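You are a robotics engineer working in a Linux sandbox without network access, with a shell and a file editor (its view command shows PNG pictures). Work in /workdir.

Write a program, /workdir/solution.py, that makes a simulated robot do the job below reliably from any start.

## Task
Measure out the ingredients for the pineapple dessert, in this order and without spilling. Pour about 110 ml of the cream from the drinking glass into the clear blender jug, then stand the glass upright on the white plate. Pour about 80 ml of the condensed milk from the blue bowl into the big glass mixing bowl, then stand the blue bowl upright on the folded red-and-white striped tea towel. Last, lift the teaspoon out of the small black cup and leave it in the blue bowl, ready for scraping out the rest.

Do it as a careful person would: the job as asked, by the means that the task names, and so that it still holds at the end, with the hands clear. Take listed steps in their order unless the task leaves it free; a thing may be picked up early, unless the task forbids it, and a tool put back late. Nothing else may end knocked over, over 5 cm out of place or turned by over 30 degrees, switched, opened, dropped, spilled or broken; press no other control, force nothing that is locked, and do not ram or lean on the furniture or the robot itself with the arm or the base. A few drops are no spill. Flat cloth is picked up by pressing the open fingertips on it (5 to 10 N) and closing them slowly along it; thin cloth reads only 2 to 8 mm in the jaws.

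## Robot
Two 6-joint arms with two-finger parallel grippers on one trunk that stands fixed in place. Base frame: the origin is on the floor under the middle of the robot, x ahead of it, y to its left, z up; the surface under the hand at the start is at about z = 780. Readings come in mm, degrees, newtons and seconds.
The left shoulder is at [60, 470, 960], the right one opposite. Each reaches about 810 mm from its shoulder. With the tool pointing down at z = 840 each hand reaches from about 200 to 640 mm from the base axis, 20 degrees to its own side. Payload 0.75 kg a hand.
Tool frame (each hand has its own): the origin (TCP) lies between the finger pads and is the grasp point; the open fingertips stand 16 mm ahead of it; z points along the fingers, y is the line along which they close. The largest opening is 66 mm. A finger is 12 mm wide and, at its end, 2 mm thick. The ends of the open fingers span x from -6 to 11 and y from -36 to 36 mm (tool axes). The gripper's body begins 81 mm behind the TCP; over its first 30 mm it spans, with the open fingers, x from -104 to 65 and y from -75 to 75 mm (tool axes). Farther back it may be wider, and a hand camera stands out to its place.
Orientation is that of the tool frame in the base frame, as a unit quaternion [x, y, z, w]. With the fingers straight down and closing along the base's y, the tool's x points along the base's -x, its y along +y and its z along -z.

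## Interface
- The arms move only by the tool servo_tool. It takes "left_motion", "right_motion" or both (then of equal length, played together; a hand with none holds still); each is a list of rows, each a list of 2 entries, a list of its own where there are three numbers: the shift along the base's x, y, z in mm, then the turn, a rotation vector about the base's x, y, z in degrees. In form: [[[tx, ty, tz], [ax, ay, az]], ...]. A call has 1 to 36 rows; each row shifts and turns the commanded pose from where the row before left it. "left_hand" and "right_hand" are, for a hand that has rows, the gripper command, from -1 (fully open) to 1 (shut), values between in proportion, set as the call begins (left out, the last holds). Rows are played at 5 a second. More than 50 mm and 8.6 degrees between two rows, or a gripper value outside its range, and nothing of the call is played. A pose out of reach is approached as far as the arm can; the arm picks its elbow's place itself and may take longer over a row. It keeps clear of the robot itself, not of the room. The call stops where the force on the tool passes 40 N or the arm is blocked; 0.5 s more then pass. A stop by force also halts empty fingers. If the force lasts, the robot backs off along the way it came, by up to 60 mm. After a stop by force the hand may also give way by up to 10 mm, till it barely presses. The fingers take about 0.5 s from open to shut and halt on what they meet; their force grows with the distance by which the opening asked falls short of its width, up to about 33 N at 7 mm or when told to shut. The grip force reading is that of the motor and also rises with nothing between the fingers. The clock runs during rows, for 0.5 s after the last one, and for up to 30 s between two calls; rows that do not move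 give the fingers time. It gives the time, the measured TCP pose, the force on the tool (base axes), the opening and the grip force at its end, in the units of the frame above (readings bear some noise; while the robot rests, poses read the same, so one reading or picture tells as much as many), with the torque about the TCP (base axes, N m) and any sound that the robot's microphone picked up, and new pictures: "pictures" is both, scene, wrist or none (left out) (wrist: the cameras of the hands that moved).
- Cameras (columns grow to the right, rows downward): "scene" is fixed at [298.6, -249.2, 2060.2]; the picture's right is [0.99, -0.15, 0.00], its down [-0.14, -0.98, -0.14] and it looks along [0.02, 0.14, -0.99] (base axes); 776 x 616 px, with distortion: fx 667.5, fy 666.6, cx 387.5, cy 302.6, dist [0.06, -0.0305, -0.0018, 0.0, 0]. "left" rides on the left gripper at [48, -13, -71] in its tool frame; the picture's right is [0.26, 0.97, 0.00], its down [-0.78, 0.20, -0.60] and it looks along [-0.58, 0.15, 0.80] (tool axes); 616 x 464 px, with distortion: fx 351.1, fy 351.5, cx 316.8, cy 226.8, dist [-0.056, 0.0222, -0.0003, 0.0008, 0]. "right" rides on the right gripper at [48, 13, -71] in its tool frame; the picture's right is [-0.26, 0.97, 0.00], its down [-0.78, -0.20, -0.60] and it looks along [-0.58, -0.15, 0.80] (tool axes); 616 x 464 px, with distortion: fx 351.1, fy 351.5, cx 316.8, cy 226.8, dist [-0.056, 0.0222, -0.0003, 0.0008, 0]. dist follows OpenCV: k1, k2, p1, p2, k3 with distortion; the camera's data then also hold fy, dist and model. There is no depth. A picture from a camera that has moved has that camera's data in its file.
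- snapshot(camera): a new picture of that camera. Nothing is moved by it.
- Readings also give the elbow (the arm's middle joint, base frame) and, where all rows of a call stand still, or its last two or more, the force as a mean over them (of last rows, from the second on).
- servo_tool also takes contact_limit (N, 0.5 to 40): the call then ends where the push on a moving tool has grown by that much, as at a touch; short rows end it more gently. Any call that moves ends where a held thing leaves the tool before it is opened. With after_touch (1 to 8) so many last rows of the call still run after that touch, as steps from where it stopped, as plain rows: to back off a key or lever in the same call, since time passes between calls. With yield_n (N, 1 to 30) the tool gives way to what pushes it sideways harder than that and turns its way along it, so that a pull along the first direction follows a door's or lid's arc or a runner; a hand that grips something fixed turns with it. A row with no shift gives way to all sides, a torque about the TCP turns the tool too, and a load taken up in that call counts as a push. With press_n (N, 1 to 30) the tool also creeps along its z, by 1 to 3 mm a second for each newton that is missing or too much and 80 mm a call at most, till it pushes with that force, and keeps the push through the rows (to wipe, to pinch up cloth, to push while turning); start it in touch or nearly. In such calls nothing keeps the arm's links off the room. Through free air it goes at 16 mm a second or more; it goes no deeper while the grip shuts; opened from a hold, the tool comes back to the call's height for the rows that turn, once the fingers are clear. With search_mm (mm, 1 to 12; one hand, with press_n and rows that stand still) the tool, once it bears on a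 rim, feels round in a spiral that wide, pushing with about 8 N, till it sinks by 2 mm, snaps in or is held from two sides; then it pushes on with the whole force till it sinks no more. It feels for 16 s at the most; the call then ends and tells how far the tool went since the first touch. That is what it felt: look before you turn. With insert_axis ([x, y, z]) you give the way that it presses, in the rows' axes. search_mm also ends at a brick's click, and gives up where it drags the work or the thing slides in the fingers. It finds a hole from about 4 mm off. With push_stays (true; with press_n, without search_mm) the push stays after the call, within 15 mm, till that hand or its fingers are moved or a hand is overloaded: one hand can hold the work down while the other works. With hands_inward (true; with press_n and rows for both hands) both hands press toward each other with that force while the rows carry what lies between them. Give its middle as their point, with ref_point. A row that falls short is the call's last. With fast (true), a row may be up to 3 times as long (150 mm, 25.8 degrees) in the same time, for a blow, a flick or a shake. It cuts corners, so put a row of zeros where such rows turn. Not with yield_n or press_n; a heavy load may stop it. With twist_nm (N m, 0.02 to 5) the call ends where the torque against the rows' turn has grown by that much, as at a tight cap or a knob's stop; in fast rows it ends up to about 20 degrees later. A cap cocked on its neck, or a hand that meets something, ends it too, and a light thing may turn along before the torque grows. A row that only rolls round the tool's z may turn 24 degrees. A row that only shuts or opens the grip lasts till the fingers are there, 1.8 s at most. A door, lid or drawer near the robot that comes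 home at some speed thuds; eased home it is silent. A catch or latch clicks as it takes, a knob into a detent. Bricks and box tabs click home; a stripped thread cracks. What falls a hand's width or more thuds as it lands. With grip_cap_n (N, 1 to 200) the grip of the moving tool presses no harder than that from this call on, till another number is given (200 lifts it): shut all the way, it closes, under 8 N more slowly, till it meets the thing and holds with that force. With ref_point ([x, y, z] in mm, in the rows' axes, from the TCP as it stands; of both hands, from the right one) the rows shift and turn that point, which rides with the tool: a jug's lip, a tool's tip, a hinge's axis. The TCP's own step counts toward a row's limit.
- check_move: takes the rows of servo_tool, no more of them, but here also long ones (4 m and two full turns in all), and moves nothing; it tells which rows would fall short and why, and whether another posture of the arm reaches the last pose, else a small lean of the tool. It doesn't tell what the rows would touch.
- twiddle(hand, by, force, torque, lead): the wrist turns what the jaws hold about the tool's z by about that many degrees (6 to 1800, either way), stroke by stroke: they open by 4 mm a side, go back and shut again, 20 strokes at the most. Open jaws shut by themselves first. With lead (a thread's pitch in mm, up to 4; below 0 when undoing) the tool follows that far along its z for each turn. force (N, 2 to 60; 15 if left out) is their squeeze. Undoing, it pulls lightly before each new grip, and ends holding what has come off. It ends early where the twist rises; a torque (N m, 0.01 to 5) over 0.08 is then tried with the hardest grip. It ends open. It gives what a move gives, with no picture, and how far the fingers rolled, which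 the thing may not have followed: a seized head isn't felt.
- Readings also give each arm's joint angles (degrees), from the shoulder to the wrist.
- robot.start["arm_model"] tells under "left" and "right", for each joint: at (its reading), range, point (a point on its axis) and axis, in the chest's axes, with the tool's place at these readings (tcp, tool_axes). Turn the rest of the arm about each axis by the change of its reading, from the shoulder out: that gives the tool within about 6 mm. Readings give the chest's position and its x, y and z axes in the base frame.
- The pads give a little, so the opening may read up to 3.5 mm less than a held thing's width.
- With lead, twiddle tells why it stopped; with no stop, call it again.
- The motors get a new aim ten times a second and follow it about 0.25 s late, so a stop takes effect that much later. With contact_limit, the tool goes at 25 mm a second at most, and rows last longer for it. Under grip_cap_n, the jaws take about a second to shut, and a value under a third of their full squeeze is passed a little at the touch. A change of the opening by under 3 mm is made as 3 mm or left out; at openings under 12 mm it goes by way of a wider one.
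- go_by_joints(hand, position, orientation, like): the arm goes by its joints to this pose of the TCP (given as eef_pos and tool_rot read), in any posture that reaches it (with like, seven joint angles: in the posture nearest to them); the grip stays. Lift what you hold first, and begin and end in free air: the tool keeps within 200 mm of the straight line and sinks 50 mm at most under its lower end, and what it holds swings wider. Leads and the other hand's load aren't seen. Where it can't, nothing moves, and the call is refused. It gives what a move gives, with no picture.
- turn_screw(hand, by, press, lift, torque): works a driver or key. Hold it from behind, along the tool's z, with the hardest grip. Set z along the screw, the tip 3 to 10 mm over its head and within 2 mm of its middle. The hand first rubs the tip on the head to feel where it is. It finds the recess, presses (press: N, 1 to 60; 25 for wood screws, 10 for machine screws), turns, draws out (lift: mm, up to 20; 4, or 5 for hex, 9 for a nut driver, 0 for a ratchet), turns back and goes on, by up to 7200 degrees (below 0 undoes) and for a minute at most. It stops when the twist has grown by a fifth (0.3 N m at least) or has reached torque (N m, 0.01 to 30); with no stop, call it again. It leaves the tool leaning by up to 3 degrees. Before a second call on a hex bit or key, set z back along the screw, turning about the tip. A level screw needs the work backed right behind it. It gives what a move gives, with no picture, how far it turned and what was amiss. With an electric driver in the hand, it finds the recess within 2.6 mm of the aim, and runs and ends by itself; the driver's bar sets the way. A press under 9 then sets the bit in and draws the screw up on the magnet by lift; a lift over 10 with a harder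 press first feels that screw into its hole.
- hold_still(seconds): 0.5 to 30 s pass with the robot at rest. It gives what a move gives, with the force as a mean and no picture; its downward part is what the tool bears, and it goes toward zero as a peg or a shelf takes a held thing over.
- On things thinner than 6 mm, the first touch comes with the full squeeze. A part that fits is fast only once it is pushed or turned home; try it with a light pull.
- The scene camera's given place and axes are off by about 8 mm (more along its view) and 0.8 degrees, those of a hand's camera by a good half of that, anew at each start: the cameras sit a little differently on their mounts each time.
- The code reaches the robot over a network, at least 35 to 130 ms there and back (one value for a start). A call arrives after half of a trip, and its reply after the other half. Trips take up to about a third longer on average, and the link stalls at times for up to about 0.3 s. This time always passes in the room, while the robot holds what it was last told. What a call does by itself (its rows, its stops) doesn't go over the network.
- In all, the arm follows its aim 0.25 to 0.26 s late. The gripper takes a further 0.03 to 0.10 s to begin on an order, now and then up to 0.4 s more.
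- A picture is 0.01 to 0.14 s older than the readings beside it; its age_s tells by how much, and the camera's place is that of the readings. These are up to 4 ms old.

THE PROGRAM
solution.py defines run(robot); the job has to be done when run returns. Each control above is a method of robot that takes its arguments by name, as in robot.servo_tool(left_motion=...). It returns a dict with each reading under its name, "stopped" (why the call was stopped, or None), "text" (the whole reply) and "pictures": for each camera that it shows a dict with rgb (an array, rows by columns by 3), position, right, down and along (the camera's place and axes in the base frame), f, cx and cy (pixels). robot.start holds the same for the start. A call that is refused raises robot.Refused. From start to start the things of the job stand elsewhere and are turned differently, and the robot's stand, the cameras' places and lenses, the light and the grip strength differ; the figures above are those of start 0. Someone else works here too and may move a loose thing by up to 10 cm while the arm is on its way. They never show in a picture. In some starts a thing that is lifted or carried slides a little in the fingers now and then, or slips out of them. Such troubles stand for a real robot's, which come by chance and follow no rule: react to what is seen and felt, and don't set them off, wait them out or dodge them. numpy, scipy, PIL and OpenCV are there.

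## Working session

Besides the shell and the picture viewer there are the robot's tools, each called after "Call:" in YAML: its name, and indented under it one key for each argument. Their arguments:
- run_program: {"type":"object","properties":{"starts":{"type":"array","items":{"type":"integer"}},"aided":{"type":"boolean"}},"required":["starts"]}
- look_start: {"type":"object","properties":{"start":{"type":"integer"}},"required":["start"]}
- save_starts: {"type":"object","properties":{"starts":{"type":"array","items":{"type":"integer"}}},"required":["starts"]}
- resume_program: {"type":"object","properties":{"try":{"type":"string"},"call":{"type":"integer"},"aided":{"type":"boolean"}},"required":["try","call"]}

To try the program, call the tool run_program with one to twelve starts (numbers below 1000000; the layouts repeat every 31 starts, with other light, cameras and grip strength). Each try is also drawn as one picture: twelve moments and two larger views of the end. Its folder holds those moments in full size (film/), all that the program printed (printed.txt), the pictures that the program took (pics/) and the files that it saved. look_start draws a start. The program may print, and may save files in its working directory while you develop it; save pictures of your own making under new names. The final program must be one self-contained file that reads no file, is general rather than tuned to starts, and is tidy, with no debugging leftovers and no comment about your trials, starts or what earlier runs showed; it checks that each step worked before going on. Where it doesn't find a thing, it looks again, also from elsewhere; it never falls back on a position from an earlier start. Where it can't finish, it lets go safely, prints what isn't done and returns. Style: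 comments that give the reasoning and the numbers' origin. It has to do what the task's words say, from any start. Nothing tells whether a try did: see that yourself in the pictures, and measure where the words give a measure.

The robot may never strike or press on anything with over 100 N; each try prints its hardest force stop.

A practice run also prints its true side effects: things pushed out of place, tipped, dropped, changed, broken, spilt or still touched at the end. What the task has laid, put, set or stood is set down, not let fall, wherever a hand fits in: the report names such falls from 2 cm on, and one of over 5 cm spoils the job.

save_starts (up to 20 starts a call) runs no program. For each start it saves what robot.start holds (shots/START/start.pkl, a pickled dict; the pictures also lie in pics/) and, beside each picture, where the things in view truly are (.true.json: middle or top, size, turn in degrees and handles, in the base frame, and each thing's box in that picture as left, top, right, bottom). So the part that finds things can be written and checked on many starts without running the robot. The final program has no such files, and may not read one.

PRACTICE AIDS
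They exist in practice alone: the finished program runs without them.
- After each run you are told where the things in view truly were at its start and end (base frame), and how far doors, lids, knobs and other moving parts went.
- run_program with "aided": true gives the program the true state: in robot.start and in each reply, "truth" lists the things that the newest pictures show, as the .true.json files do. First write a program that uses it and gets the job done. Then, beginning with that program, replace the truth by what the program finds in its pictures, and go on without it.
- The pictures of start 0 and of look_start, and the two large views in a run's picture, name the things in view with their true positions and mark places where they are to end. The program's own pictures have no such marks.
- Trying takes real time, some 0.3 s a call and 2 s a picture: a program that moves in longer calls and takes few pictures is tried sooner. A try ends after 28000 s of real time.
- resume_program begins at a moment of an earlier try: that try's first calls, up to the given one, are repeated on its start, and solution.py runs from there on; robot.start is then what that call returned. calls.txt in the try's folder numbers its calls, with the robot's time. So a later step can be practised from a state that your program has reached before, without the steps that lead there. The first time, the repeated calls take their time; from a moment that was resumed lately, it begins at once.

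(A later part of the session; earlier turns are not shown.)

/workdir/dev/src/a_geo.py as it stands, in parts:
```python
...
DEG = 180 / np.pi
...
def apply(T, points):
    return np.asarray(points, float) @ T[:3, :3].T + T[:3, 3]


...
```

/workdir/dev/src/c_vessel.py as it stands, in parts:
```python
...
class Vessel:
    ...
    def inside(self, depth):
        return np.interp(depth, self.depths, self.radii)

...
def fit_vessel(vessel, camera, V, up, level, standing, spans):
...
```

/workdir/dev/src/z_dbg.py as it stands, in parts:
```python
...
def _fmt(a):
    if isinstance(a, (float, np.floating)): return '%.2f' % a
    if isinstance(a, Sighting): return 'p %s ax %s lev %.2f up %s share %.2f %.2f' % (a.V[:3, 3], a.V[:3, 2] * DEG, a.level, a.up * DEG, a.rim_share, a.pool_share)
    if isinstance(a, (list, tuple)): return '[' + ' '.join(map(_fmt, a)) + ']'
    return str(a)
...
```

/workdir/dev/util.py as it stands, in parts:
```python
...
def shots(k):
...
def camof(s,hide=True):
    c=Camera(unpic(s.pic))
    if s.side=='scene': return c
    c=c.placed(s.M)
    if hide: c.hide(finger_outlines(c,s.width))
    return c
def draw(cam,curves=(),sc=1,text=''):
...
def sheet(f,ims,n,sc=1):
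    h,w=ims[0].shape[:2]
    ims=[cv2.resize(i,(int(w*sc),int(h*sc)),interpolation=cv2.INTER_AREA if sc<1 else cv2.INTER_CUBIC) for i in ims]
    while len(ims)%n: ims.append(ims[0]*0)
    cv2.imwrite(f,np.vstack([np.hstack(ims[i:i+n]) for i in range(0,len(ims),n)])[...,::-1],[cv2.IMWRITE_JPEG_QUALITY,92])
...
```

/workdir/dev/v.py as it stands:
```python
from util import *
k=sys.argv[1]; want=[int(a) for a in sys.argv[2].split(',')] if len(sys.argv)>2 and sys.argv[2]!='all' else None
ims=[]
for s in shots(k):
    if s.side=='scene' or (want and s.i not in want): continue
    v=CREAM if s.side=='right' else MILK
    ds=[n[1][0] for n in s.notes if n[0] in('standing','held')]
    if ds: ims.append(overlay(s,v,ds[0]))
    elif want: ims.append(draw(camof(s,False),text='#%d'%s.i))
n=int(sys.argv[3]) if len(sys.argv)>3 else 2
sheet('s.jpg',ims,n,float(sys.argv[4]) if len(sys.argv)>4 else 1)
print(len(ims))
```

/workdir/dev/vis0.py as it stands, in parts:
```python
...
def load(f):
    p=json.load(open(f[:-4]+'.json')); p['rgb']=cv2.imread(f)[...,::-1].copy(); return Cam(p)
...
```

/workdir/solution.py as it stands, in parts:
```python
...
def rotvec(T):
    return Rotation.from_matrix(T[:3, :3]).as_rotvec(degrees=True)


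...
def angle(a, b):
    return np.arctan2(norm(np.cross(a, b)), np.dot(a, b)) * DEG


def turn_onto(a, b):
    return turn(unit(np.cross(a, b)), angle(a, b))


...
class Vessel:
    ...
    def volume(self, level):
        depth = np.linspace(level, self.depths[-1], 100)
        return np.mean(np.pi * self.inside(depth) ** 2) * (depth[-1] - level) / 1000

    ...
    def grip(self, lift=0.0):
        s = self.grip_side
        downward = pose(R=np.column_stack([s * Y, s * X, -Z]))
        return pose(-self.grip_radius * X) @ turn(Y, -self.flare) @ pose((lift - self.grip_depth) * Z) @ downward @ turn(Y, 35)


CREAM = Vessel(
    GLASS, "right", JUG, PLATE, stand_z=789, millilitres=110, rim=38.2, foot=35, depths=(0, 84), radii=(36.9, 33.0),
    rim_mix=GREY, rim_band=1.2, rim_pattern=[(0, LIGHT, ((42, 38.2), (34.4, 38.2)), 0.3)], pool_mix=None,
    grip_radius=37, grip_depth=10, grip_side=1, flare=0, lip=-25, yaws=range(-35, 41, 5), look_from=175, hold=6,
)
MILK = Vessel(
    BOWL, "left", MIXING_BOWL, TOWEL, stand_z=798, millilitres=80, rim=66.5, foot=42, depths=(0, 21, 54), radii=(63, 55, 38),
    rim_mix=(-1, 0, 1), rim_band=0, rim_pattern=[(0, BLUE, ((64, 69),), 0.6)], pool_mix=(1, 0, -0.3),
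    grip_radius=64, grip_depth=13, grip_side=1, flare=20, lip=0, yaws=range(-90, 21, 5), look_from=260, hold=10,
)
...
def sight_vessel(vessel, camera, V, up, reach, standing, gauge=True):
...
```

Call:
run_program:
  starts: [3]
  aided: true

```text
start 3: the program ran to its end; ended at 453 s after 121 calls; force stops 0; side effects: none; picture: runs/013_start3/film.png
truly, at the start (base frame, mm): drinking glass middle [484.0, -286.0, 826.0], turned 7.0 degrees; blender jug middle [430.0, -110.0, 891.0], turned -90.0 degrees; side plate middle [287.0, -421.0, 790.0], turned -5.0 degrees; blue bowl middle [460.0, 60.0, 811.0], turned -90.0 degrees; glass mixing bowl middle [470.0, 289.0, 830.0], turned 87.0 degrees; folded tea towel middle [290.0, 50.0, 788.0], turned -90.0 degrees; teaspoon middle [592.0, 74.0, 834.0], turned -75.0 degrees; filler cap middle [320.0, 650.0, 801.0], turned -90.0 degrees; blender lid middle [320.0, 650.0, 792.0], turned -90.0 degrees
truly, at the end (base frame, mm): drinking glass middle [265.0, -380.0, 835.0], turned -3.0 degrees; blender jug middle [429.0, -110.0, 891.0], turned -88.0 degrees; side plate middle [287.0, -421.0, 790.0], turned -5.0 degrees; blue bowl middle [460.0, 60.0, 811.0], turned -90.0 degrees; glass mixing bowl middle [470.0, 289.0, 830.0], turned 87.0 degrees; folded tea towel middle [290.0, 50.0, 788.0], turned -90.0 degrees; teaspoon middle [592.0, 74.0, 834.0], turned -75.0 degrees; filler cap middle [320.0, 650.0, 801.0], turned -90.0 degrees; blender lid middle [320.0, 650.0, 792.0], turned -90.0 degrees; kitchen scale tare button middle [504.0, 665.0, 799.0], slid to -0.0 (shut 0.0, open 2.0); blender speed dial middle [607.0, -141.0, 857.0], turned to 0.0 degrees (shut 0.0, open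 135.0); whisk middle [610.0, 585.0, 807.0], turned 2.0 degrees
truly, parts that move: kitchen scale tare button slides from 0 (shut) to 2 (open) mm: -0 at the start, -0 to -0 on the way, -0 at the end; blender speed dial turns from 0 (shut) to 135 (open) degrees: 0 at the start, 0 to 0 on the way, 0 at the end; jug safety pin slides from 0 (shut) to 5 (open) mm: -0 at the start, -0 to -0 on the way, -0 at the end; pulse button slides from 0 (shut) to 3 (open) mm: -0 at the start, -0 to -0 on the way, -0 at the end
] share 0.07 0.00 322.69
#67 tipped 88.49 88.94
#68 held p [ 5.4 34.  -8.3] ax [ 31.5  -3.  -47.8] lev 0.00 up [ 31.5  -3.  -47.8] share 0.25 0.00 322.69
#73 held p [ 6.6 28.4 -4.6] ax [ 35.8 -20.9 -39.6] lev 23.20 up [ 29.1  -0.8 -49.4] share 0.31 0.07 226.32
#73 stage 201.88 226.32 short 150.46 offset -26.11
#76 held p [  4.9  34.1 -18.1] ax [ 23.9  22.8 -46.8] lev 0.00 up [ 23.9  22.8 -46.8] share 0.07 0.00 322.69
#81 tipped 89.49 89.45
#82 held p [ 5.5 34.2 -8.2] ax [ 31.   -2.8 -48.1] lev 0.00 up [ 31.   -2.8 -48.1] share 0.23 0.00 322.69
#87 held p [ 5.3 29.2 -6.5] ax [ 31.5 -19.9 -43.5] lev 25.05 up [ 26.9   1.9 -50.6] share 0.28 0.12 218.86
#87 stage 226.32 218.86 short 143.00 offset -54.97
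#90 held p [19.4 37.7  8.2] ax [ 53.1  -2.6 -21.5] lev 0.00 up [ 53.1  -2.6 -21.5] share 0.12 0.00 322.69
#96 tipped 118.35 118.41
#97 held p [ 12.3  38.1 -18.8] ax [ 38.8  10.1 -40.9] lev 0.00 up [ 38.8  10.1 -40.9] share 0.17 0.00 322.69
#103 held p [ 4.3 35.1 -2.9] ax [ 24.4   6.9 -51.4] lev 33.13 up [ 25.3  -2.9 -51.3] share 0.17 0.08 186.77
#103 stage 218.86 186.77 short 110.91 offset -75.95
#103 yaw 5 47.77
#103 carry 30.35 [[ 398.4 -104.7 1129.2] [ 295.1 -420.6 1129.2] [ 295.1 -420.6  941. ]]
#109 held p [ 18.8  39.2 -33.8] ax [ 40.9  11.1 -38.5] lev 66.90 up [  9.1   0.  -56.6] share 0.07 0.13 59.92
#111 held p [ 10.6  35.8 -14. ] ax [ 32.6   9.9 -46.1] lev 20.47 up [ 34.3  -1.1 -45.9] share 0.12 0.09 237.36
#113 down 12.88 4.40 -2.22
#114 down 11.68 9.90 -3.42
#115 down 11.06 18.10 -5.12
#118 travel 57.50
#120 standing p [-25.7  69.8  90.6] ax [ 47.3  26.7 -18.3] lev 0.34 up [ 47.3  26.7 -18.3] share 0.38 0.33
#122 standing p [-6.2  8.9 11.1] ax [ 32.4   2.7 -47.2] lev 66.54 up [ 32.4   2.7 -47.2] share 0.05 0.09
Traceback (most recent call last):
  File "solution.py", line 886, in run
    try: _run(_Proxy(robot))
         ~~~~^^^^^^^^^^^^^^^
  File "solution.py", line 855, in run
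    job.measure_out(vessel)
    ~~~~~~~~~~~~~~~^^^^^^^^
  File "solution.py", line 845, in measure_out
    left = self.set_down(vessel)
  File "solution.py", line 838, in set_down
    return self.inspect(vessel, V)[1]
           ~~~~~~~~~~~~^^^^^^^^^^^
  File "solution.py", line 665, in inspect
    V, seen = self.sight_standing(vessel, V, 130, True)
              ~~~~~~~~~~~~~~~~~~~^^^^^^^^^^^^^^^^^^^^^^
  File "solution.py", line 656, in sight_standing
    raise Trouble(f"the {vessel.thing.name} is not where it was")
<run_path>.Trouble: the drinking glass is not where it was
```

```bash
cd /workdir/dev; head -60 ../runs/013_start3/printed.txt | tail -50 | cut -c1-150; tail -5 ../runs/013_start3/calls.txt | cut -c1-200; ls -la --time-style=full-iso ../runs/013_start3 ../runs/012_start3 | cut -c20-
```

```text
#4 travel 60.00
#7 standing p [-6.6  6.8 81.5] ax [ 30.7  -1.  -48.4] lev 35.00 up [ 30.7  -1.  -48.4] share 0.98 0.78
#9 standing p [ -7.5 -11.6  88.6] ax [ 32.1   0.2 -47.5] lev 35.62 up [ 32.1   0.2 -47.5] share 0.86 0.54
#9 yaw 20 48.00
#12 standing p [-32.6  33.2  33.9] ax [ 32.4   1.6 -47.2] lev 35.49 up [ 32.4   1.6 -47.2] share 0.60 0.45
#12 miss 55 8.01 [ 491.  -291.8  878.2]
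#15 standing p [-12.6  38.7  15.3] ax [ 34.   -0.5 -46.1] lev 0.00 up [ 34.   -0.5 -46.1] share 0.68 0.00
#15 miss 30 2.40 [ 492.  -291.9  877.9]
#17 standing p [ 6.  36.7 -6.2] ax [ 33.8  -0.7 -46.3] lev 0.00 up [ 33.8  -0.7 -46.3] share 0.48 0.00
#17 miss 0 1.97 [ 492.  -291.6  877.8]
#19 held p [ 6.5 34.6 -9. ] ax [ 36.2  -1.1 -44.4] lev 36.07 up [ 27.5   2.5 -50.2] share 0.31 0.30 175.28
#21 held p [ 7.  35.  -9.5] ax [ 37.    0.1 -43.7] lev 33.66 up [ 30.2   3.9 -48.5] share 0.32 0.28 184.72
#23 held p [ 6.4 34.6 -9. ] ax [ 36.   -1.1 -44.6] lev 29.66 up [ 36.8   3.  -43.8] share 0.33 0.27 200.47
#23 yaw -10 48.00
#23 carry 38.36 [[ 488.4 -292.1 1125. ] [ 401.4 -104.6 1125. ] [ 401.4 -104.6 1125. ]]
#29 held p [ 10.2  37.4 -13.7] ax [ 42.2   6.4 -38.3] lev 40.71 up [ 20.3  -9.4 -52.7] share 0.22 0.11 157.31
#32 held p [ 6.6 34.5 -8.8] ax [ 36.8  -2.2 -43.9] lev 33.37 up [ 41.9  -0.6 -39. ] share 0.25 0.46 185.86
#33 volume standing 177.05 held 185.86
#36 held p [ 5.7 35.1 -8.7] ax [ 34.1   0.2 -46. ] lev 0.00 up [ 34.1   0.2 -46. ] share 0.22 0.00 322.69
#40 tipped 59.88 60.13
#41 held p [ 6.4 34.3 -8.9] ax [ 34.9  -1.5 -45.4] lev 0.00 up [ 34.9  -1.5 -45.4] share 0.21 0.00 322.69
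#46 held p [-0.5 31.5 -9.7] ax [ 13.2  -8.4 -55.1] lev 18.73 up [ 38.1  -0.4 -42.8] share 0.07 0.11 244.43
#46 stage 185.86 244.43 short 168.58 offset -1
#49 held p [ 5.3 34.5 -7.9] ax [ 32.7  -1.9 -47. ] lev 0.00 up [ 32.7  -1.9 -47. ] share 0.24 0.00 322.69
#53 tipped 63.68 64.00
#54 held p [ 5.1 33.7 -7.5] ax [ 31.4  -4.1 -47.7] lev 0.00 up [ 31.4  -4.1 -47.7] share 0.22 0.00 322.69
#58 held p [ 4.8 33.9 -8. ] ax [ 30.8  -3.5 -48.2] lev 29.31 up [ 27.1  -8.9 -49.7] share 0.26 0.09 201.88
#58 stage 244.43 201.88 short 126.02 offset -25.11
#61 held p [31. 19.  5.] ax [ 53.3 -20.6   3.9] lev 0.00 up [ 53.3 -20.6   3.9] share 0.07 0.00 322.69
#67 tipped 88.49 88.94
#68 held p [ 5.4 34.  -8.3] ax [ 31.5  -3.  -47.8] lev 0.00 up [ 31.5  -3.  -47.8] share 0.25 0.00 322.69
#73 held p [ 6.6 28.4 -4.6] ax [ 35.8 -20.9 -39.6] lev 23.20 up [ 29.1  -0.8 -49.4] share 0.31 0.07 226.32
#73 stage 201.88 226.32 short 150.46 offset -26.11
#76 held p [  4.9  34.1 -18.1] ax [ 23.9  22.8 -46.8] lev 0.00 up [ 23.9  22.8 -46.8] share 0.07 0.00 322.69
#81 tipped 89.49 89.45
#82 held p [ 5.5 34.2 -8.2] ax [ 31.   -2.8 -48.1] lev 0.00 up [ 31.   -2.8 -48.1] share 0.23 0.00 322.69
#87 held p [ 5.3 29.2 -6.5] ax [ 31.5 -19.9 -43.5] lev 25.05 up [ 26.9   1.9 -50.6] share 0.28 0.12 218.86
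#87 stage 226.32 218.86 short 143.00 offset -54.97
#90 held p [19.4 37.7  8.2] ax [ 53.1  -2.6 -21.5] lev 0.00 up [ 53.1  -2.6 -21.5] share 0.12 0.00 322.69
#96 tipped 118.35 118.41
#97 held p [ 12.3  38.1 -18.8] ax [ 38.8  10.1 -40.9] lev 0.00 up [ 38.8  10.1 -40.9] share 0.17 0.00 322.69
#103 held p [ 4.3 35.1 -2.9] ax [ 24.4   6.9 -51.4] lev 33.13 up [ 25.3  -2.9 -51.3] share 0.17 0.08 186.77
#103 stage 218.86 186.77 short 110.91 offset -75.95
#103 yaw 5 47.77
#103 carry 30.35 [[ 398.4 -104.7 1129.2] [ 295.1 -420.6 1129.2] [ 295.1 -420.6  941. ]]
#109 held p [ 18.8  39.2 -33.8] ax [ 40.9  11.1 -38.5] lev 66.90 up [  9.1   0.  -56.6] share 0.07 0.13 59.92
#111 held p [ 10.6  35.8 -14. ] ax [ 32.6   9.9 -46.1] lev 20.47 up [ 34.3  -1.1 -45.9] share 0.12 0.09 237.36
#113 down 12.88 4.40 -2.22
#114 down 11.68 9.90 -3.42
#115 down 11.06 18.10 -5.12
117 448.4 s servo_tool
118 451.0 s servo_tool
119 451.0 s snapshot
120 453.2 s servo_tool
121 453.2 s snapshot


 agent    4096 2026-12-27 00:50:43.044177076 +0000 .
 agent    4096 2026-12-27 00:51:45.656179365 +0000 ..
 agent    1506 1970-01-01 00:00:00.000000000 +0000 calls.txt
 agent    4096 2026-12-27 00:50:43.032177076 +0000 film
 agent 1193972 1970-01-01 00:00:00.000000000 +0000 film.png
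 agent 8932495 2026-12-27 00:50:15.340176064 +0000 log.pkl
 agent    4096 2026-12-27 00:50:05.696032239 +0000 pics
 agent    3862 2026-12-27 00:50:15.332337994 +0000 printed.txt
 agent   37672 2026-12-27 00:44:13.260977555 +0000 solution.py



 agent     4096 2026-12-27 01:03:13.940204521 +0000 .
 agent     4096 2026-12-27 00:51:45.656179365 +0000 ..
 agent     2565 1970-01-01 00:00:00.000000000 +0000 calls.txt
 agent     4096 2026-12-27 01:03:13.928204521 +0000 film
 agent  1157774 1970-01-01 00:00:00.000000000 +0000 film.png
 agent 12707044 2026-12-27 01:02:50.744203673 +0000 log.pkl
 agent     4096 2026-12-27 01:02:50.335152123 +0000 pics
 agent     5098 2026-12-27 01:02:50.736203673 +0000 printed.txt
 agent    37726 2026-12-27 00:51:45.659789570 +0000 solution.py
```

```bash
cd /workdir/dev; python3 v.py 013 21,23,29,32,46,58 3 1
```

```text
6
```

View /workdir/dev/s.jpg

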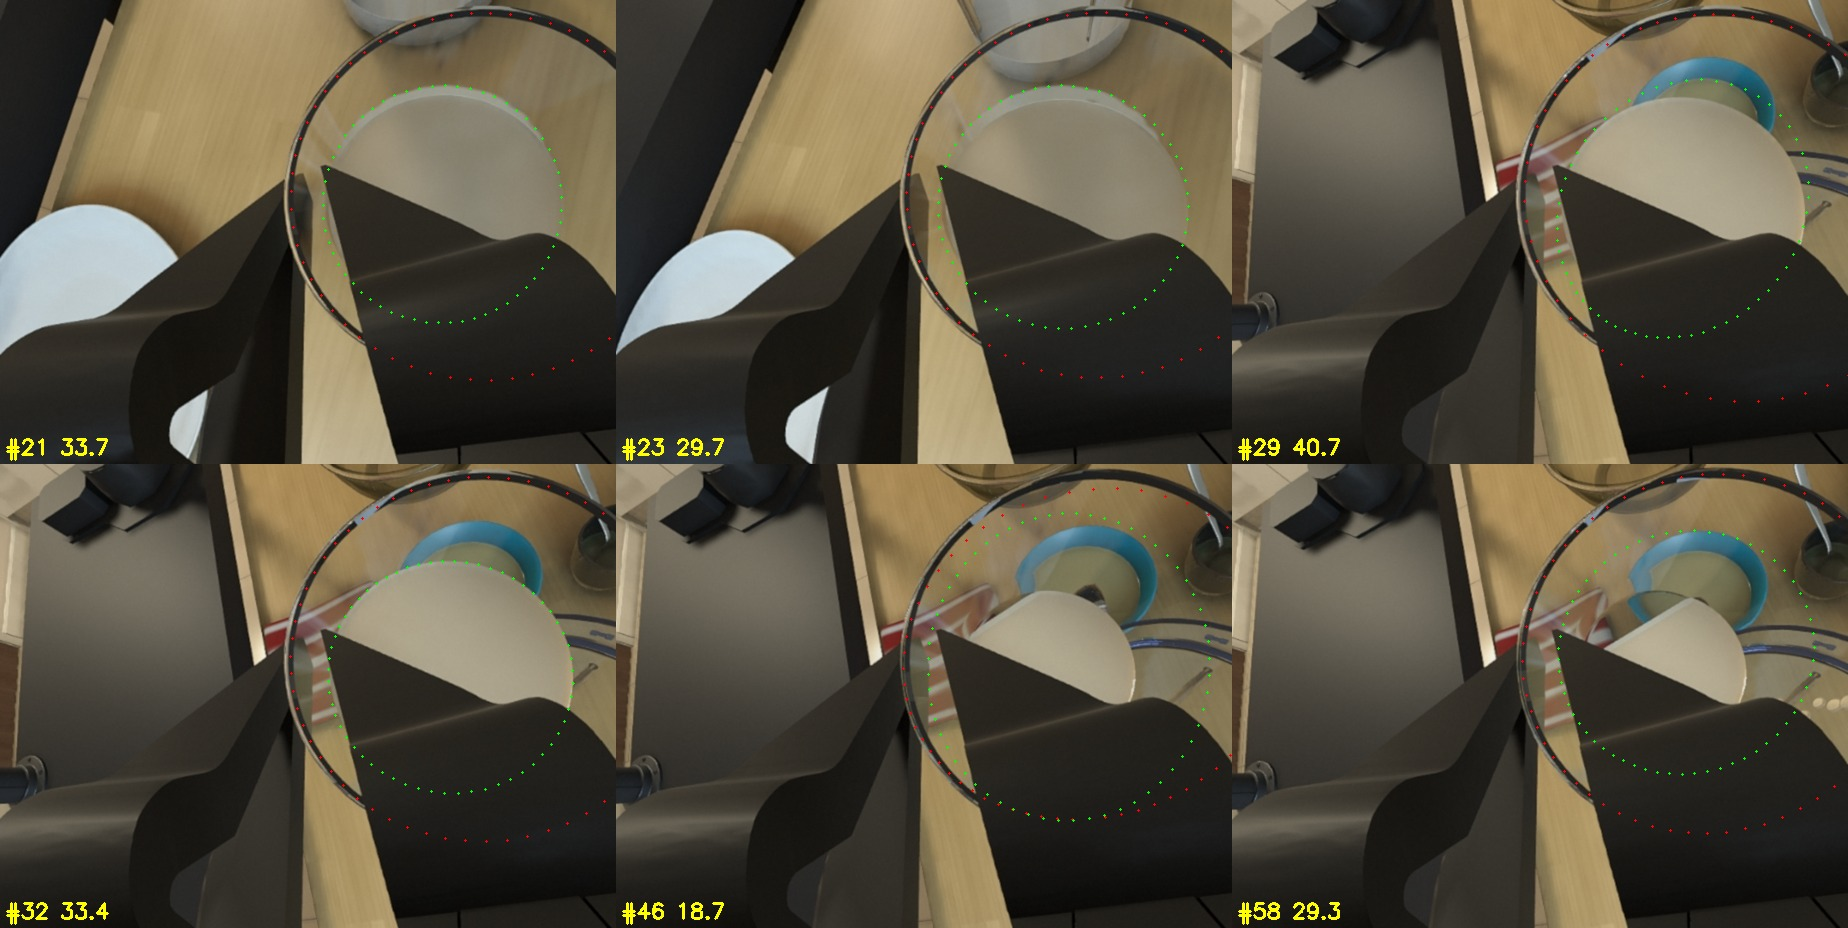

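```bash
cd /workdir/dev; cat > t9.py <<'E'
from util import *
S={s.i:s for s in shots('013')}
ims=[]
for i in (19,32,46,58,73,103,111,120,122):
    s=S[i]; print(i,s.T[2,:3]*DEG)
    im=draw(camof(s,False),sc=1,text=str(i)); ims.append(im)
sheet('s.jpg',ims[3:],3,1)
E
python3 t9.py; python3 - <<'E'
import json
for t in json.load(open('/workdir/shots/3/pics/000_scene.true.json')) if False else []: print(t)
E
ls /workdir/shots/3/pics; cat /workdir/shots/3/pics/*scene.true.json | head -c 900
```

```text
19 [ 35.5  -1.8 -45. ]
32 [ 45.6 -14.3 -31.6]
46 [ 45.9 -13.6 -31.5]
58 [ 46.1 -13.4 -31.3]
73 [ 45.7 -13.6 -31.8]
103 [ 45.7 -13.9 -31.6]
111 [ 45.7 -14.1 -31.6]
120 [ 43.  -13.6 -35.3]
122 [ 43.3 -13.1 -35.2]
000_left.json
000_left.png
000_left.true.json
000_right.json
000_right.png
000_right.true.json
000_scene.json
000_scene.png
000_scene.true.json
{"time_s": 0.0, "things": [{"name": "drinking glass", "centre": [484.0, -286.0, 826.0], "size": [79.0, 79.0, 92.0], "yaw": 7.0, "tilt": 0, "foot_top_z": [780.0, 872.0], "box": [268, 433, 323, 490]}, {"name": "blender jug", "centre": [430.0, -110.0, 891.0], "size": [207.0, 150.0, 221.0], "yaw": -90.0, "tilt": 0, "foot_top_z": [780.0, 1001.0], "handles": [[430.0, -19.0, 935.0]], "box": [326, 328, 466, 440]}, {"name": "side plate", "centre": [287.0, -421.0, 790.0], "size": [200.0, 197.0, 20.0], "yaw": -5.0, "tilt": 0, "foot_top_z": [780.0, 800.0], "box": [133, 314, 255, 431]}, {"name": "blue bowl", "centre": [460.0, 60.0, 811.0], "size": [134.0, 132.0, 61.0], "yaw": -90.0, "tilt": 0, "foot_top_z": [780.0, 841.0], "box": [463, 351, 549, 434]}, {"name": "glass mixing bowl", "centre": [470.0, 289.0, 830.0], "size": [230.0, 230.0, 101.0], "yaw": 87.0, "tilt": 0, "foot_top_z": [780.0, 881.0], "b
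```

View /workdir/dev/s.jpg

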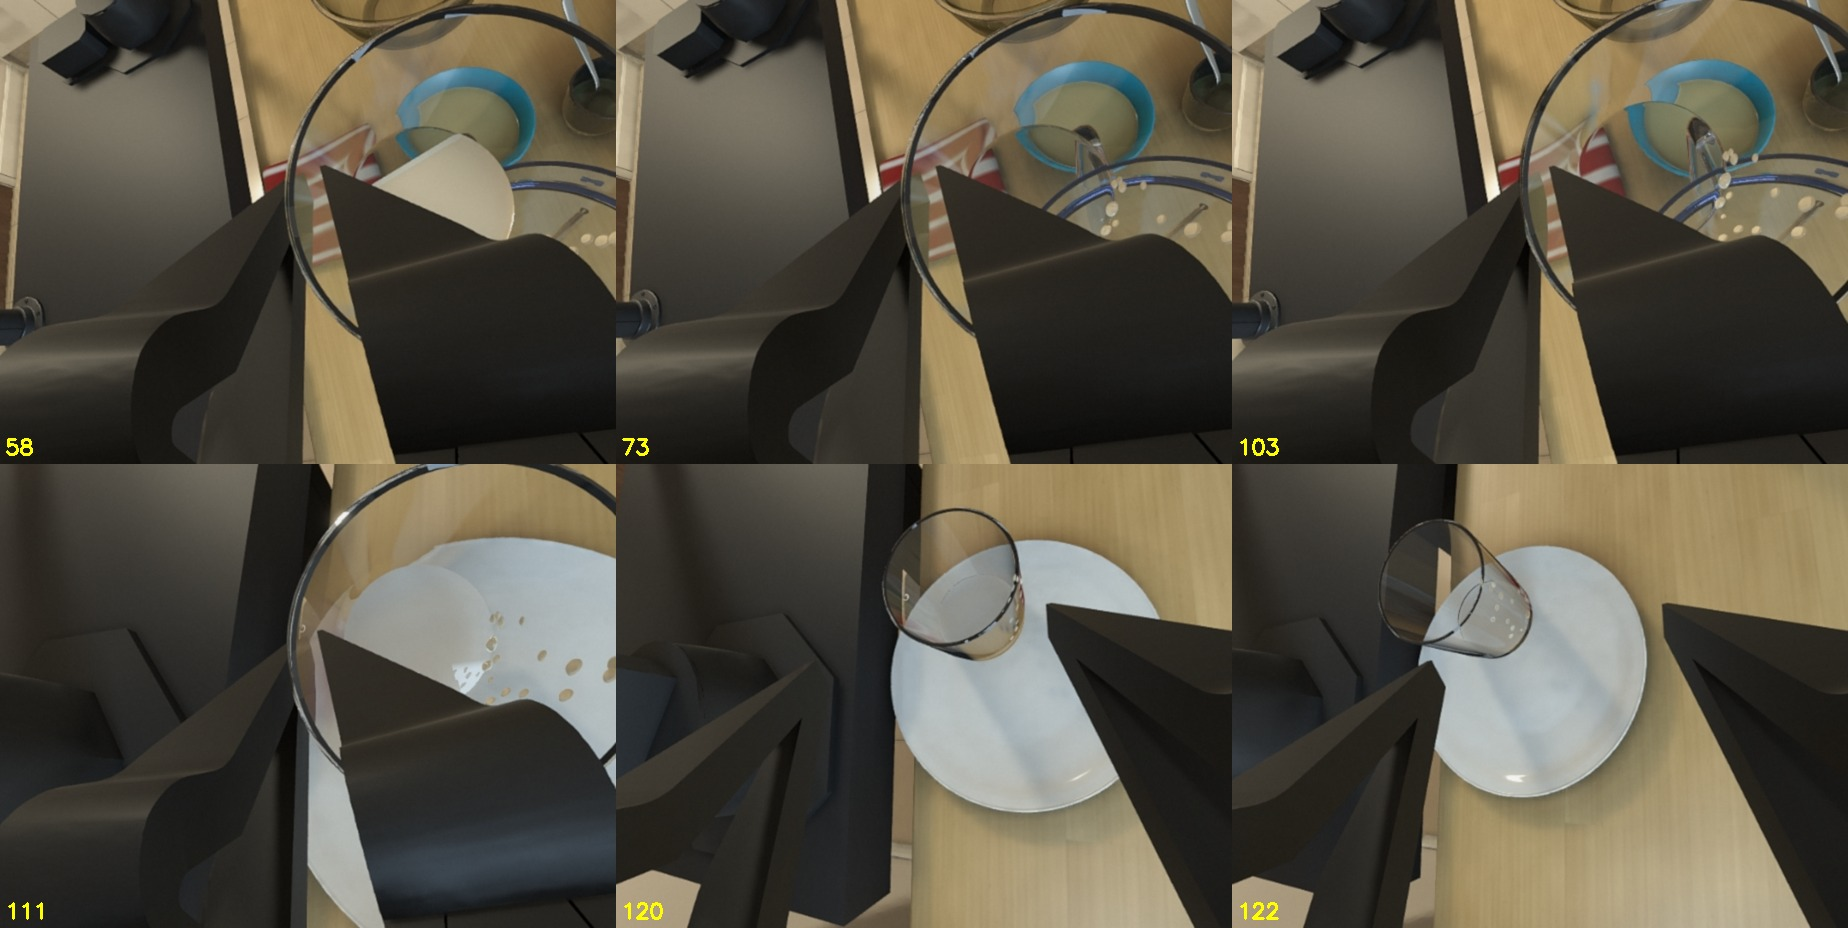

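```bash
cd /workdir/dev; ls -la --time-style=full-iso ../runs/009_start*/{solution.py,printed.txt}; tail -qn1 ../runs/009_start*/calls.txt; cat > t10.py <<'E'
from util import *
exec(open('src/z_dbg.py').read().split('def log')[0])
for k in sys.argv[1:]:
  lean={}; inh={}
  for s in shots(k):
    v=CREAM if s.side=='right' else MILK
    for n in s.notes:
        if n[0] in('standing','held'):
            d=n[1][0]
            if n[0]=='standing':
                r=sight_vessel(v,camof(s),d['V'],d['up'],130,True,True)
                if min(r.rim_share,r.pool_share)>.4: lean[s.side]=turn_onto(r.up,s.T[2,:3])
                inh[s.side]=inv(v.grip())
            up=(s.T@lean[s.side])[2,:3]
            if n[0]=='held':
                g=angle(up,inh[s.side][:3,2])<30
                r=sight_vessel(v,camof(s),inh[s.side],up,0,False,g)
                if g and r.pool_share>.25: inh[s.side]=r.V
            print(s.i,n[0],'up',up*DEG,_fmt(r),'%.1f ml'%v.volume(r.level),rotvec(lean[s.side]))
E
python3 t10.py 012 013
```

```text
-rw-r--r-- 1 agent agent 3495 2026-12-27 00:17:58.696105281 +0000 ../runs/009_start1/printed.txt
-rw-r--r-- 1 agent agent 5841 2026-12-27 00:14:17.043841748 +0000 ../runs/009_start1/solution.py
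-rw-r--r-- 1 agent agent 3440 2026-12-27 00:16:23.296101794 +0000 ../runs/009_start2/printed.txt
-rw-r--r-- 1 agent agent 5841 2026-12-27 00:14:17.236693867 +0000 ../runs/009_start2/solution.py
22 91.7 s servo_tool
22 90.8 s servo_tool
7 standing up [ 30.8  -0.9 -48.3] p [-7.   7.1 81.5] ax [ 30.8  -0.9 -48.3] lev 35.04 up [ 30.8  -0.9 -48.3] share 0.97 0.80 179.3 ml [-0.1 -1.9 -0. ]
9 standing up [ 32.    0.3 -47.5] p [ -7.2 -12.1  88.8] ax [ 32.    0.3 -47.5] lev 35.65 up [ 32.    0.3 -47.5] share 0.85 0.54 176.9 ml [-0.2 -2.7 -0.1]
12 standing up [ 32.5   1.8 -47.1] p [-31.7  33.2  33.7] ax [ 32.5   1.8 -47.1] lev 35.51 up [ 32.5   1.8 -47.1] share 0.60 0.46 177.5 ml [-1.7 -3.2 -1.3]
17 standing up [ 33.3  -0.2 -46.6] p [-11.   36.5  16.7] ax [ 33.3  -0.2 -46.6] lev 35.95 up [ 33.3  -0.2 -46.6] share 0.70 0.53 175.7 ml [-1.6 -2.7 -1.1]
20 standing up [ 33.5   0.1 -46.4] p [ 6.4 36.6 -8.5] ax [ 33.5   0.1 -46.4] lev 36.55 up [ 33.5   0.1 -46.4] share 0.44 0.64 173.4 ml [-1.8 -2.3 -1.3]
22 held up [ 33.6   0.2 -46.4] p [  6.   33.3 -10. ] ax [ 34.7  -3.5 -45.4] lev 36.03 up [ 31.3   3.4 -47.8] share 0.32 0.47 175.5 ml [-1.8 -2.3 -1.3]
24 held up [ 36.3  -7.7 -43.6] p [  6.6  34.6 -10.1] ax [ 36.7   0.4 -44. ] lev 34.99 up [ 32.3  -2.5 -47.2] share 0.37 0.39 179.5 ml [-1.8 -2.3 -1.3]
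26 held up [ 40.3  -5.1 -40.4] p [  6.3  34.5 -10. ] ax [ 35.9   0.  -44.6] lev 35.07 up [ 36.3  -0.5 -44.3] share 0.36 0.37 179.2 ml [-1.8 -2.3 -1.3]
32 held up [ 41.6  -4.5 -39.1] p [ 5.  34.2 -9.6] ax [ 32.7  -0.3 -47.1] lev 36.14 up [ 40.4  -0.6 -40.6] share 0.28 0.48 175.0 ml [-1.8 -2.3 -1.3]
36 held up [ 34.4  -5.  -45.5] p [ 5.3 34.6 -9.6] ax [ 33.5   0.5 -46.5] lev 35.68 up [ 32.2  -0.3 -47.4] share 0.35 0.42 176.8 ml [-1.8 -2.3 -1.3]
40 held up [ 40.1 -33.6 -23.4] p [ 5.1 34.1 -8.7] ax [ 33.1  -1.8 -46.7] lev 0.00 up [ 33.1  -1.8 -46.7] share 0.31 0.00 322.7 ml [-1.8 -2.3 -1.3]
45 held up [ 33.3 -46.5  -2.8] p [ 4.8 33.  -8.5] ax [ 30.5  -5.1 -48.2] lev 0.00 up [ 30.5  -5.1 -48.2] share 0.26 0.00 322.7 ml [-1.8 -2.3 -1.3]
49 held up [ 36.6  -3.8 -43.9] p [ 5.  34.2 -9.3] ax [ 31.6  -0.9 -47.8] lev 58.40 up [ 36.   -2.6 -44.5] share 0.25 0.44 90.8 ml [-1.8 -2.3 -1.3]
52 held up [ 34.8 -43.6 -13. ] p [  1.1  35.1 -13.1] ax [ 12.8  10.6 -54.8] lev 0.00 up [ 12.8  10.6 -54.8] share 0.16 0.00 322.7 ml [-1.8 -2.3 -1.3]
56 held up [ 29.3 -49.2   0.4] p [ 3.6 32.9 -8.7] ax [ 24.5  -4.4 -51.6] lev 0.00 up [ 24.5  -4.4 -51.6] share 0.23 0.00 322.7 ml [-1.8 -2.3 -1.3]
61 held up [ 34.5  -5.2 -45.5] p [ 5.2 34.2 -9.2] ax [ 31.   -1.5 -48.1] lev 65.34 up [ 34.6  -3.8 -45.5] share 0.28 0.45 65.5 ml [-1.8 -2.3 -1.3]
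66 held up [ 32.6  -5.3 -46.8] p [ 5.2 34.2 -9.4] ax [ 30.4  -1.9 -48.5] lev 65.49 up [ 35.5  -6.2 -44.6] share 0.28 0.41 65.0 ml [-1.8 -2.3 -1.3]
68 held up [ 29.6  -5.2 -48.8] p [ 5.5 34.  -9.4] ax [ 30.8  -2.1 -48.3] lev 64.67 up [ 31.7  -4.7 -47.5] share 0.28 0.41 67.9 ml [-1.8 -2.3 -1.3]
7 standing up [ 30.7  -1.  -48.4] p [-6.6  6.8 81.5] ax [ 30.7  -1.  -48.4] lev 35.00 up [ 30.7  -1.  -48.4] share 0.98 0.78 179.5 ml [-0.1 -1.8 -0. ]
9 standing up [ 32.1   0.2 -47.5] p [ -7.5 -11.6  88.6] ax [ 32.1   0.2 -47.5] lev 35.62 up [ 32.1   0.2 -47.5] share 0.86 0.54 177.0 ml [-0.2 -2.7 -0.2]
12 standing up [ 32.4   1.6 -47.2] p [-32.6  33.2  33.9] ax [ 32.4   1.6 -47.2] lev 35.49 up [ 32.4   1.6 -47.2] share 0.60 0.45 177.5 ml [-1.5 -3.2 -1.1]
15 standing up [ 33.3   0.2 -46.7] p [-12.7  38.8  15.1] ax [ 33.3   0.2 -46.7] lev 35.97 up [ 33.3   0.2 -46.7] share 0.67 0.48 175.7 ml [-1.7 -2.8 -1.2]
17 standing up [ 33.4   0.6 -46.6] p [ 6.  36.9 -6.4] ax [ 33.4   0.6 -46.6] lev 36.55 up [ 33.4   0.6 -46.6] share 0.46 0.62 173.4 ml [-1.8 -2.4 -1.3]
19 held up [ 33.5   0.4 -46.5] p [ 6.5 34.6 -9. ] ax [ 36.2  -1.1 -44.4] lev 36.08 up [ 27.5   2.5 -50.2] share 0.32 0.30 175.3 ml [-1.8 -2.4 -1.3]
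21 held up [ 40.9  -4.4 -39.9] p [ 6.6 34.7 -9.1] ax [ 36.4  -0.8 -44.2] lev 35.18 up [ 38.1   0.7 -42.8] share 0.34 0.44 178.8 ml [-1.8 -2.4 -1.3]
23 held up [ 45.7  -8.  -33.6] p [ 6.4 34.5 -8.8] ax [ 36.1  -1.7 -44.5] lev 50.08 up [ 13.9 -14.1 -53.8] share 0.33 0.11 121.7 ml [-1.8 -2.4 -1.3]
29 held up [ 44.5 -12.2 -34. ] p [ 3.8 32.8 -8.1] ax [ 29.1  -6.8 -48.9] lev 28.77 up [ 54.4   1.8 -17.9] share 0.27 0.37 204.0 ml [-1.8 -2.4 -1.3]
32 held up [ 44.5 -12.2 -34. ] p [ 4.  32.7 -8.1] ax [ 29.7  -7.3 -48.4] lev 29.40 up [ 53.3   3.4 -20.7] share 0.25 0.37 201.5 ml [-1.8 -2.4 -1.3]
36 held up [ 40.5 -38.5 -12.7] p [ 6.3 35.5 -9.1] ax [ 35.4   1.  -45. ] lev 0.00 up [ 35.4   1.  -45. ] share 0.23 0.00 322.7 ml [-1.8 -2.4 -1.3]
41 held up [ 28.  -49.6   6.3] p [ 5.6 33.6 -7.3] ax [ 33.3  -3.9 -46.5] lev 0.00 up [ 33.3  -3.9 -46.5] share 0.22 0.00 322.7 ml [-1.8 -2.4 -1.3]
46 held up [ 44.8 -11.5 -33.8] p [ 5.2 34.1 -8.4] ax [ 32.4  -2.6 -47.2] lev 74.87 up [ 46.7 -10.3 -31.5] share 0.25 0.33 31.6 ml [-1.8 -2.4 -1.3]
49 held up [ 44.3 -27.9 -23.3] p [ 5.2 34.4 -7.8] ax [ 32.6  -2.2 -47.1] lev 0.00 up [ 32.6  -2.2 -47.1] share 0.25 0.00 322.7 ml [-1.8 -2.4 -1.3]
54 held up [ 25.6 -50.5   9.1] p [ 5.9 34.1 -8.2] ax [ 33.2  -2.5 -46.6] lev 0.00 up [ 33.2  -2.5 -46.6] share 0.21 0.00 322.7 ml [-1.8 -2.4 -1.3]
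58 held up [ 45.  -11.3 -33.7] p [ 5.7 34.4 -8.3] ax [ 33.6  -2.4 -46.3] lev 19.55 up [ 41.2  -6.5 -39.3] share 0.23 0.09 241.1 ml [-1.8 -2.4 -1.3]
61 held up [ 41.7 -36.2 -15.3] p [12.  25.9 -4.4] ax [ 45.5 -16.8 -30.5] lev 0.00 up [ 45.5 -16.8 -30.5] share 0.15 0.00 322.7 ml [-1.8 -2.4 -1.3]
68 held up [  7.6 -50.4  26.2] p [ 4.8 33.9 -8.3] ax [ 29.3  -2.7 -49.2] lev 0.00 up [ 29.3  -2.7 -49.2] share 0.24 0.00 322.7 ml [-1.8 -2.4 -1.3]
73 held up [ 44.6 -11.5 -34.1] p [ 1.9 28.9 -8. ] ax [ 24.4 -19.2 -48.2] lev 18.08 up [ 48.6  -3.6 -30.1] share 0.10 0.09 247.1 ml [-1.8 -2.4 -1.3]
76 held up [ 43.3 -31.9 -19.8] p [  9.6  30.  -37.9] ax [ 28.8  -0.3 -49.5] lev 0.00 up [ 28.8  -0.3 -49.5] share 0.05 0.00 322.7 ml [-1.8 -2.4 -1.3]
82 held up [  7.4 -50.2  26.7] p [ 5.8 34.3 -8.3] ax [ 32.1  -2.8 -47.4] lev 0.00 up [ 32.1  -2.8 -47.4] share 0.24 0.00 322.7 ml [-1.8 -2.4 -1.3]
87 held up [ 44.6 -11.6 -34.1] p [ 7.2 35.2 -8.8] ax [ 36.1  -1.  -44.5] lev 26.88 up [ 41.9 -13.4 -36.7] share 0.24 0.12 211.5 ml [-1.8 -2.4 -1.3]
90 held up [ 42.8 -33.5 -18.1] p [16.1 35.9 11.2] ax [ 51.5  -3.3 -25. ] lev 0.00 up [ 51.5  -3.3 -25. ] share 0.21 0.00 322.7 ml [-1.8 -2.4 -1.3]
97 held up [-15.  -38.2  40. ] p [ 7.1 34.6 -7.5] ax [ 29.1  -3.9 -49.2] lev 0.00 up [ 29.1  -3.9 -49.2] share 0.20 0.00 322.7 ml [-1.8 -2.4 -1.3]
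103 held up [ 44.6 -11.9 -33.9] p [ 2.2 34.1  4.4] ax [  3.8   5.1 -56.9] lev 67.39 up [ 41.  -12.8 -37.9] share 0.19 0.07 58.2 ml [-1.8 -2.4 -1.3]
109 held up [ 44.4 -11.8 -34.2] p [ 12.9  36.7 -15.6] ax [ 38.5  10.  -41.2] lev 61.63 up [ 25.2 -33.8 -38.8] share 0.09 0.16 79.0 ml [-1.8 -2.4 -1.3]
111 held up [ 44.6 -12.  -33.9] p [ 6.  40.7 10.3] ax [ 35.8   9.9 -43.6] lev 44.72 up [ 34.  -37.6 -26.7] share 0.10 0.17 142.0 ml [-1.8 -2.4 -1.3]
120 standing up [ 41.8 -11.4 -37.5] p [-44.5  86.4 125.2] ax [27.2 45.5 21.7] lev 38.84 up [27.2 45.5 21.7] share 0.38 0.05 164.5 ml [-1.8 -2.4 -1.3]
122 standing up [ 42.  -11.  -37.4] p [  0.7 -15.3 -48.7] ax [ 19.2   2.5 -53.9] lev 76.74 up [ 19.2   2.5 -53.9] share 0.02 0.27 25.1 ml [-1.8 -2.4 -1.3]
```

```bash
cd /workdir/dev; cat > cal.py <<'E'
from util import *
import dataclasses
v0=CREAM if sys.argv[1]=='c' else MILK
sel=[]
for a in sys.argv[2:]:
    k,_,rng=a.partition(':'); lo,hi=map(int,rng.split('-')) if rng else (0,999)
    for s in shots(k):
        for n in s.notes:
            if n[0]=='standing' and s.side==v0.side and lo<=s.i<=hi:
                d=n[1][0]; cam=camof(s); r=sight_vessel(v0,cam,d['V'],d['up'],130,True,True)
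                if min(r.rim_share,r.pool_share)>.25: sel.append((s,cam,r))
print('dist',np.array([norm(r.V[:3,3]-s.M[:3,3]) for s,c,r in sel]))
print('off ',np.array([norm(apply(inv(r.V),s.M[:3,3])[:2]) for s,c,r in sel]))
print('rim z',np.array([apply(s.T,r.V[:3,3])[2] for s,c,r in sel]))
for dr in np.arange(-1.5,2.1,.5):
    v=dataclasses.replace(v0,radii=tuple(np.add(v0.radii,dr)))
    R=[fit_vessel(v,c,r.V,r.up,r.level+dr*2,True,(8,5,3,2)) for s,c,r in sel]
    L=np.array([r.level for r in R]); print(dr,'r %.2f'%v.inside(L.mean()),L,'sd %.2f'%L.std(),'share %.3f'%np.mean([r.pool_share+r.rim_share for r in R]))
E
python3 cal.py c 010 011 012 013:0-30
```

```text
dist [181.1 171.9 142.2 119.3  92.2 162.9 172.4 135.2 112.3 163.1 171.9 134.6 109.6  80.  163.1 171.8 135.3 109.8  81.9]
off  [46.6 43.9 56.9 51.7 48.5 34.2 48.1 24.  37.6 34.6 48.2 25.1 22.5 23.1 34.7 47.9 25.1 25.7 24.2]
rim z [867.7 870.8 878.3 877.2 876.6 878.9 880.5 876.7 876.5 878.9 880.9 876.6 876.9 876.8 878.9 880.8 876.7 876.7 876.8]
-1.5 r 33.96 [29.8 29.9 35.2 35.9 36.3 29.  29.9 29.7 31.2 29.  29.9 29.8 31.  31.5 29.  29.9 29.8 31.  31.9] sd 2.23 share 1.135
-1.0 r 34.39 [31.6 31.7 33.1 36.8 37.  30.9 31.7 31.7 32.7 30.9 31.7 31.7 32.6 33.3 30.9 31.7 31.7 32.7 33.8] sd 1.68 share 1.164
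-0.5 r 34.81 [33.5 33.7 34.8 37.3 37.5 32.9 33.7 33.6 34.2 33.  33.7 33.6 34.3 35.1 33.  33.6 33.6 34.3 35.2] sd 1.26 share 1.214
0.0 r 35.23 [35.6 35.6 36.5 36.4 38.  34.9 35.7 35.5 35.9 35.  35.7 35.5 36.  36.5 35.  35.6 35.5 36.  36.6] sd 0.69 share 1.237
0.5 r 35.65 [37.6 37.7 38.1 38.1 38.5 37.  37.8 37.4 37.6 37.1 37.7 37.4 37.6 38.  37.1 37.7 37.4 37.6 38. ] sd 0.36 share 1.280
1.0 r 36.07 [39.8 39.8 39.8 39.6 39.4 39.1 39.9 39.4 39.4 39.2 39.8 39.3 39.3 39.4 39.2 39.8 39.4 39.3 39.4] sd 0.23 share 1.301
1.5 r 36.48 [42.  41.9 41.4 41.1 40.2 41.3 42.  41.3 41.  41.4 41.9 41.3 41.1 40.8 41.3 41.9 41.3 41.  40.8] sd 0.45 share 1.306
2.0 r 36.90 [44.2 44.  43.1 40.4 41.2 43.4 44.1 43.2 42.6 43.6 44.1 43.2 42.8 42.2 43.5 44.  43.2 42.7 42.3] sd 0.97 share 1.304
```

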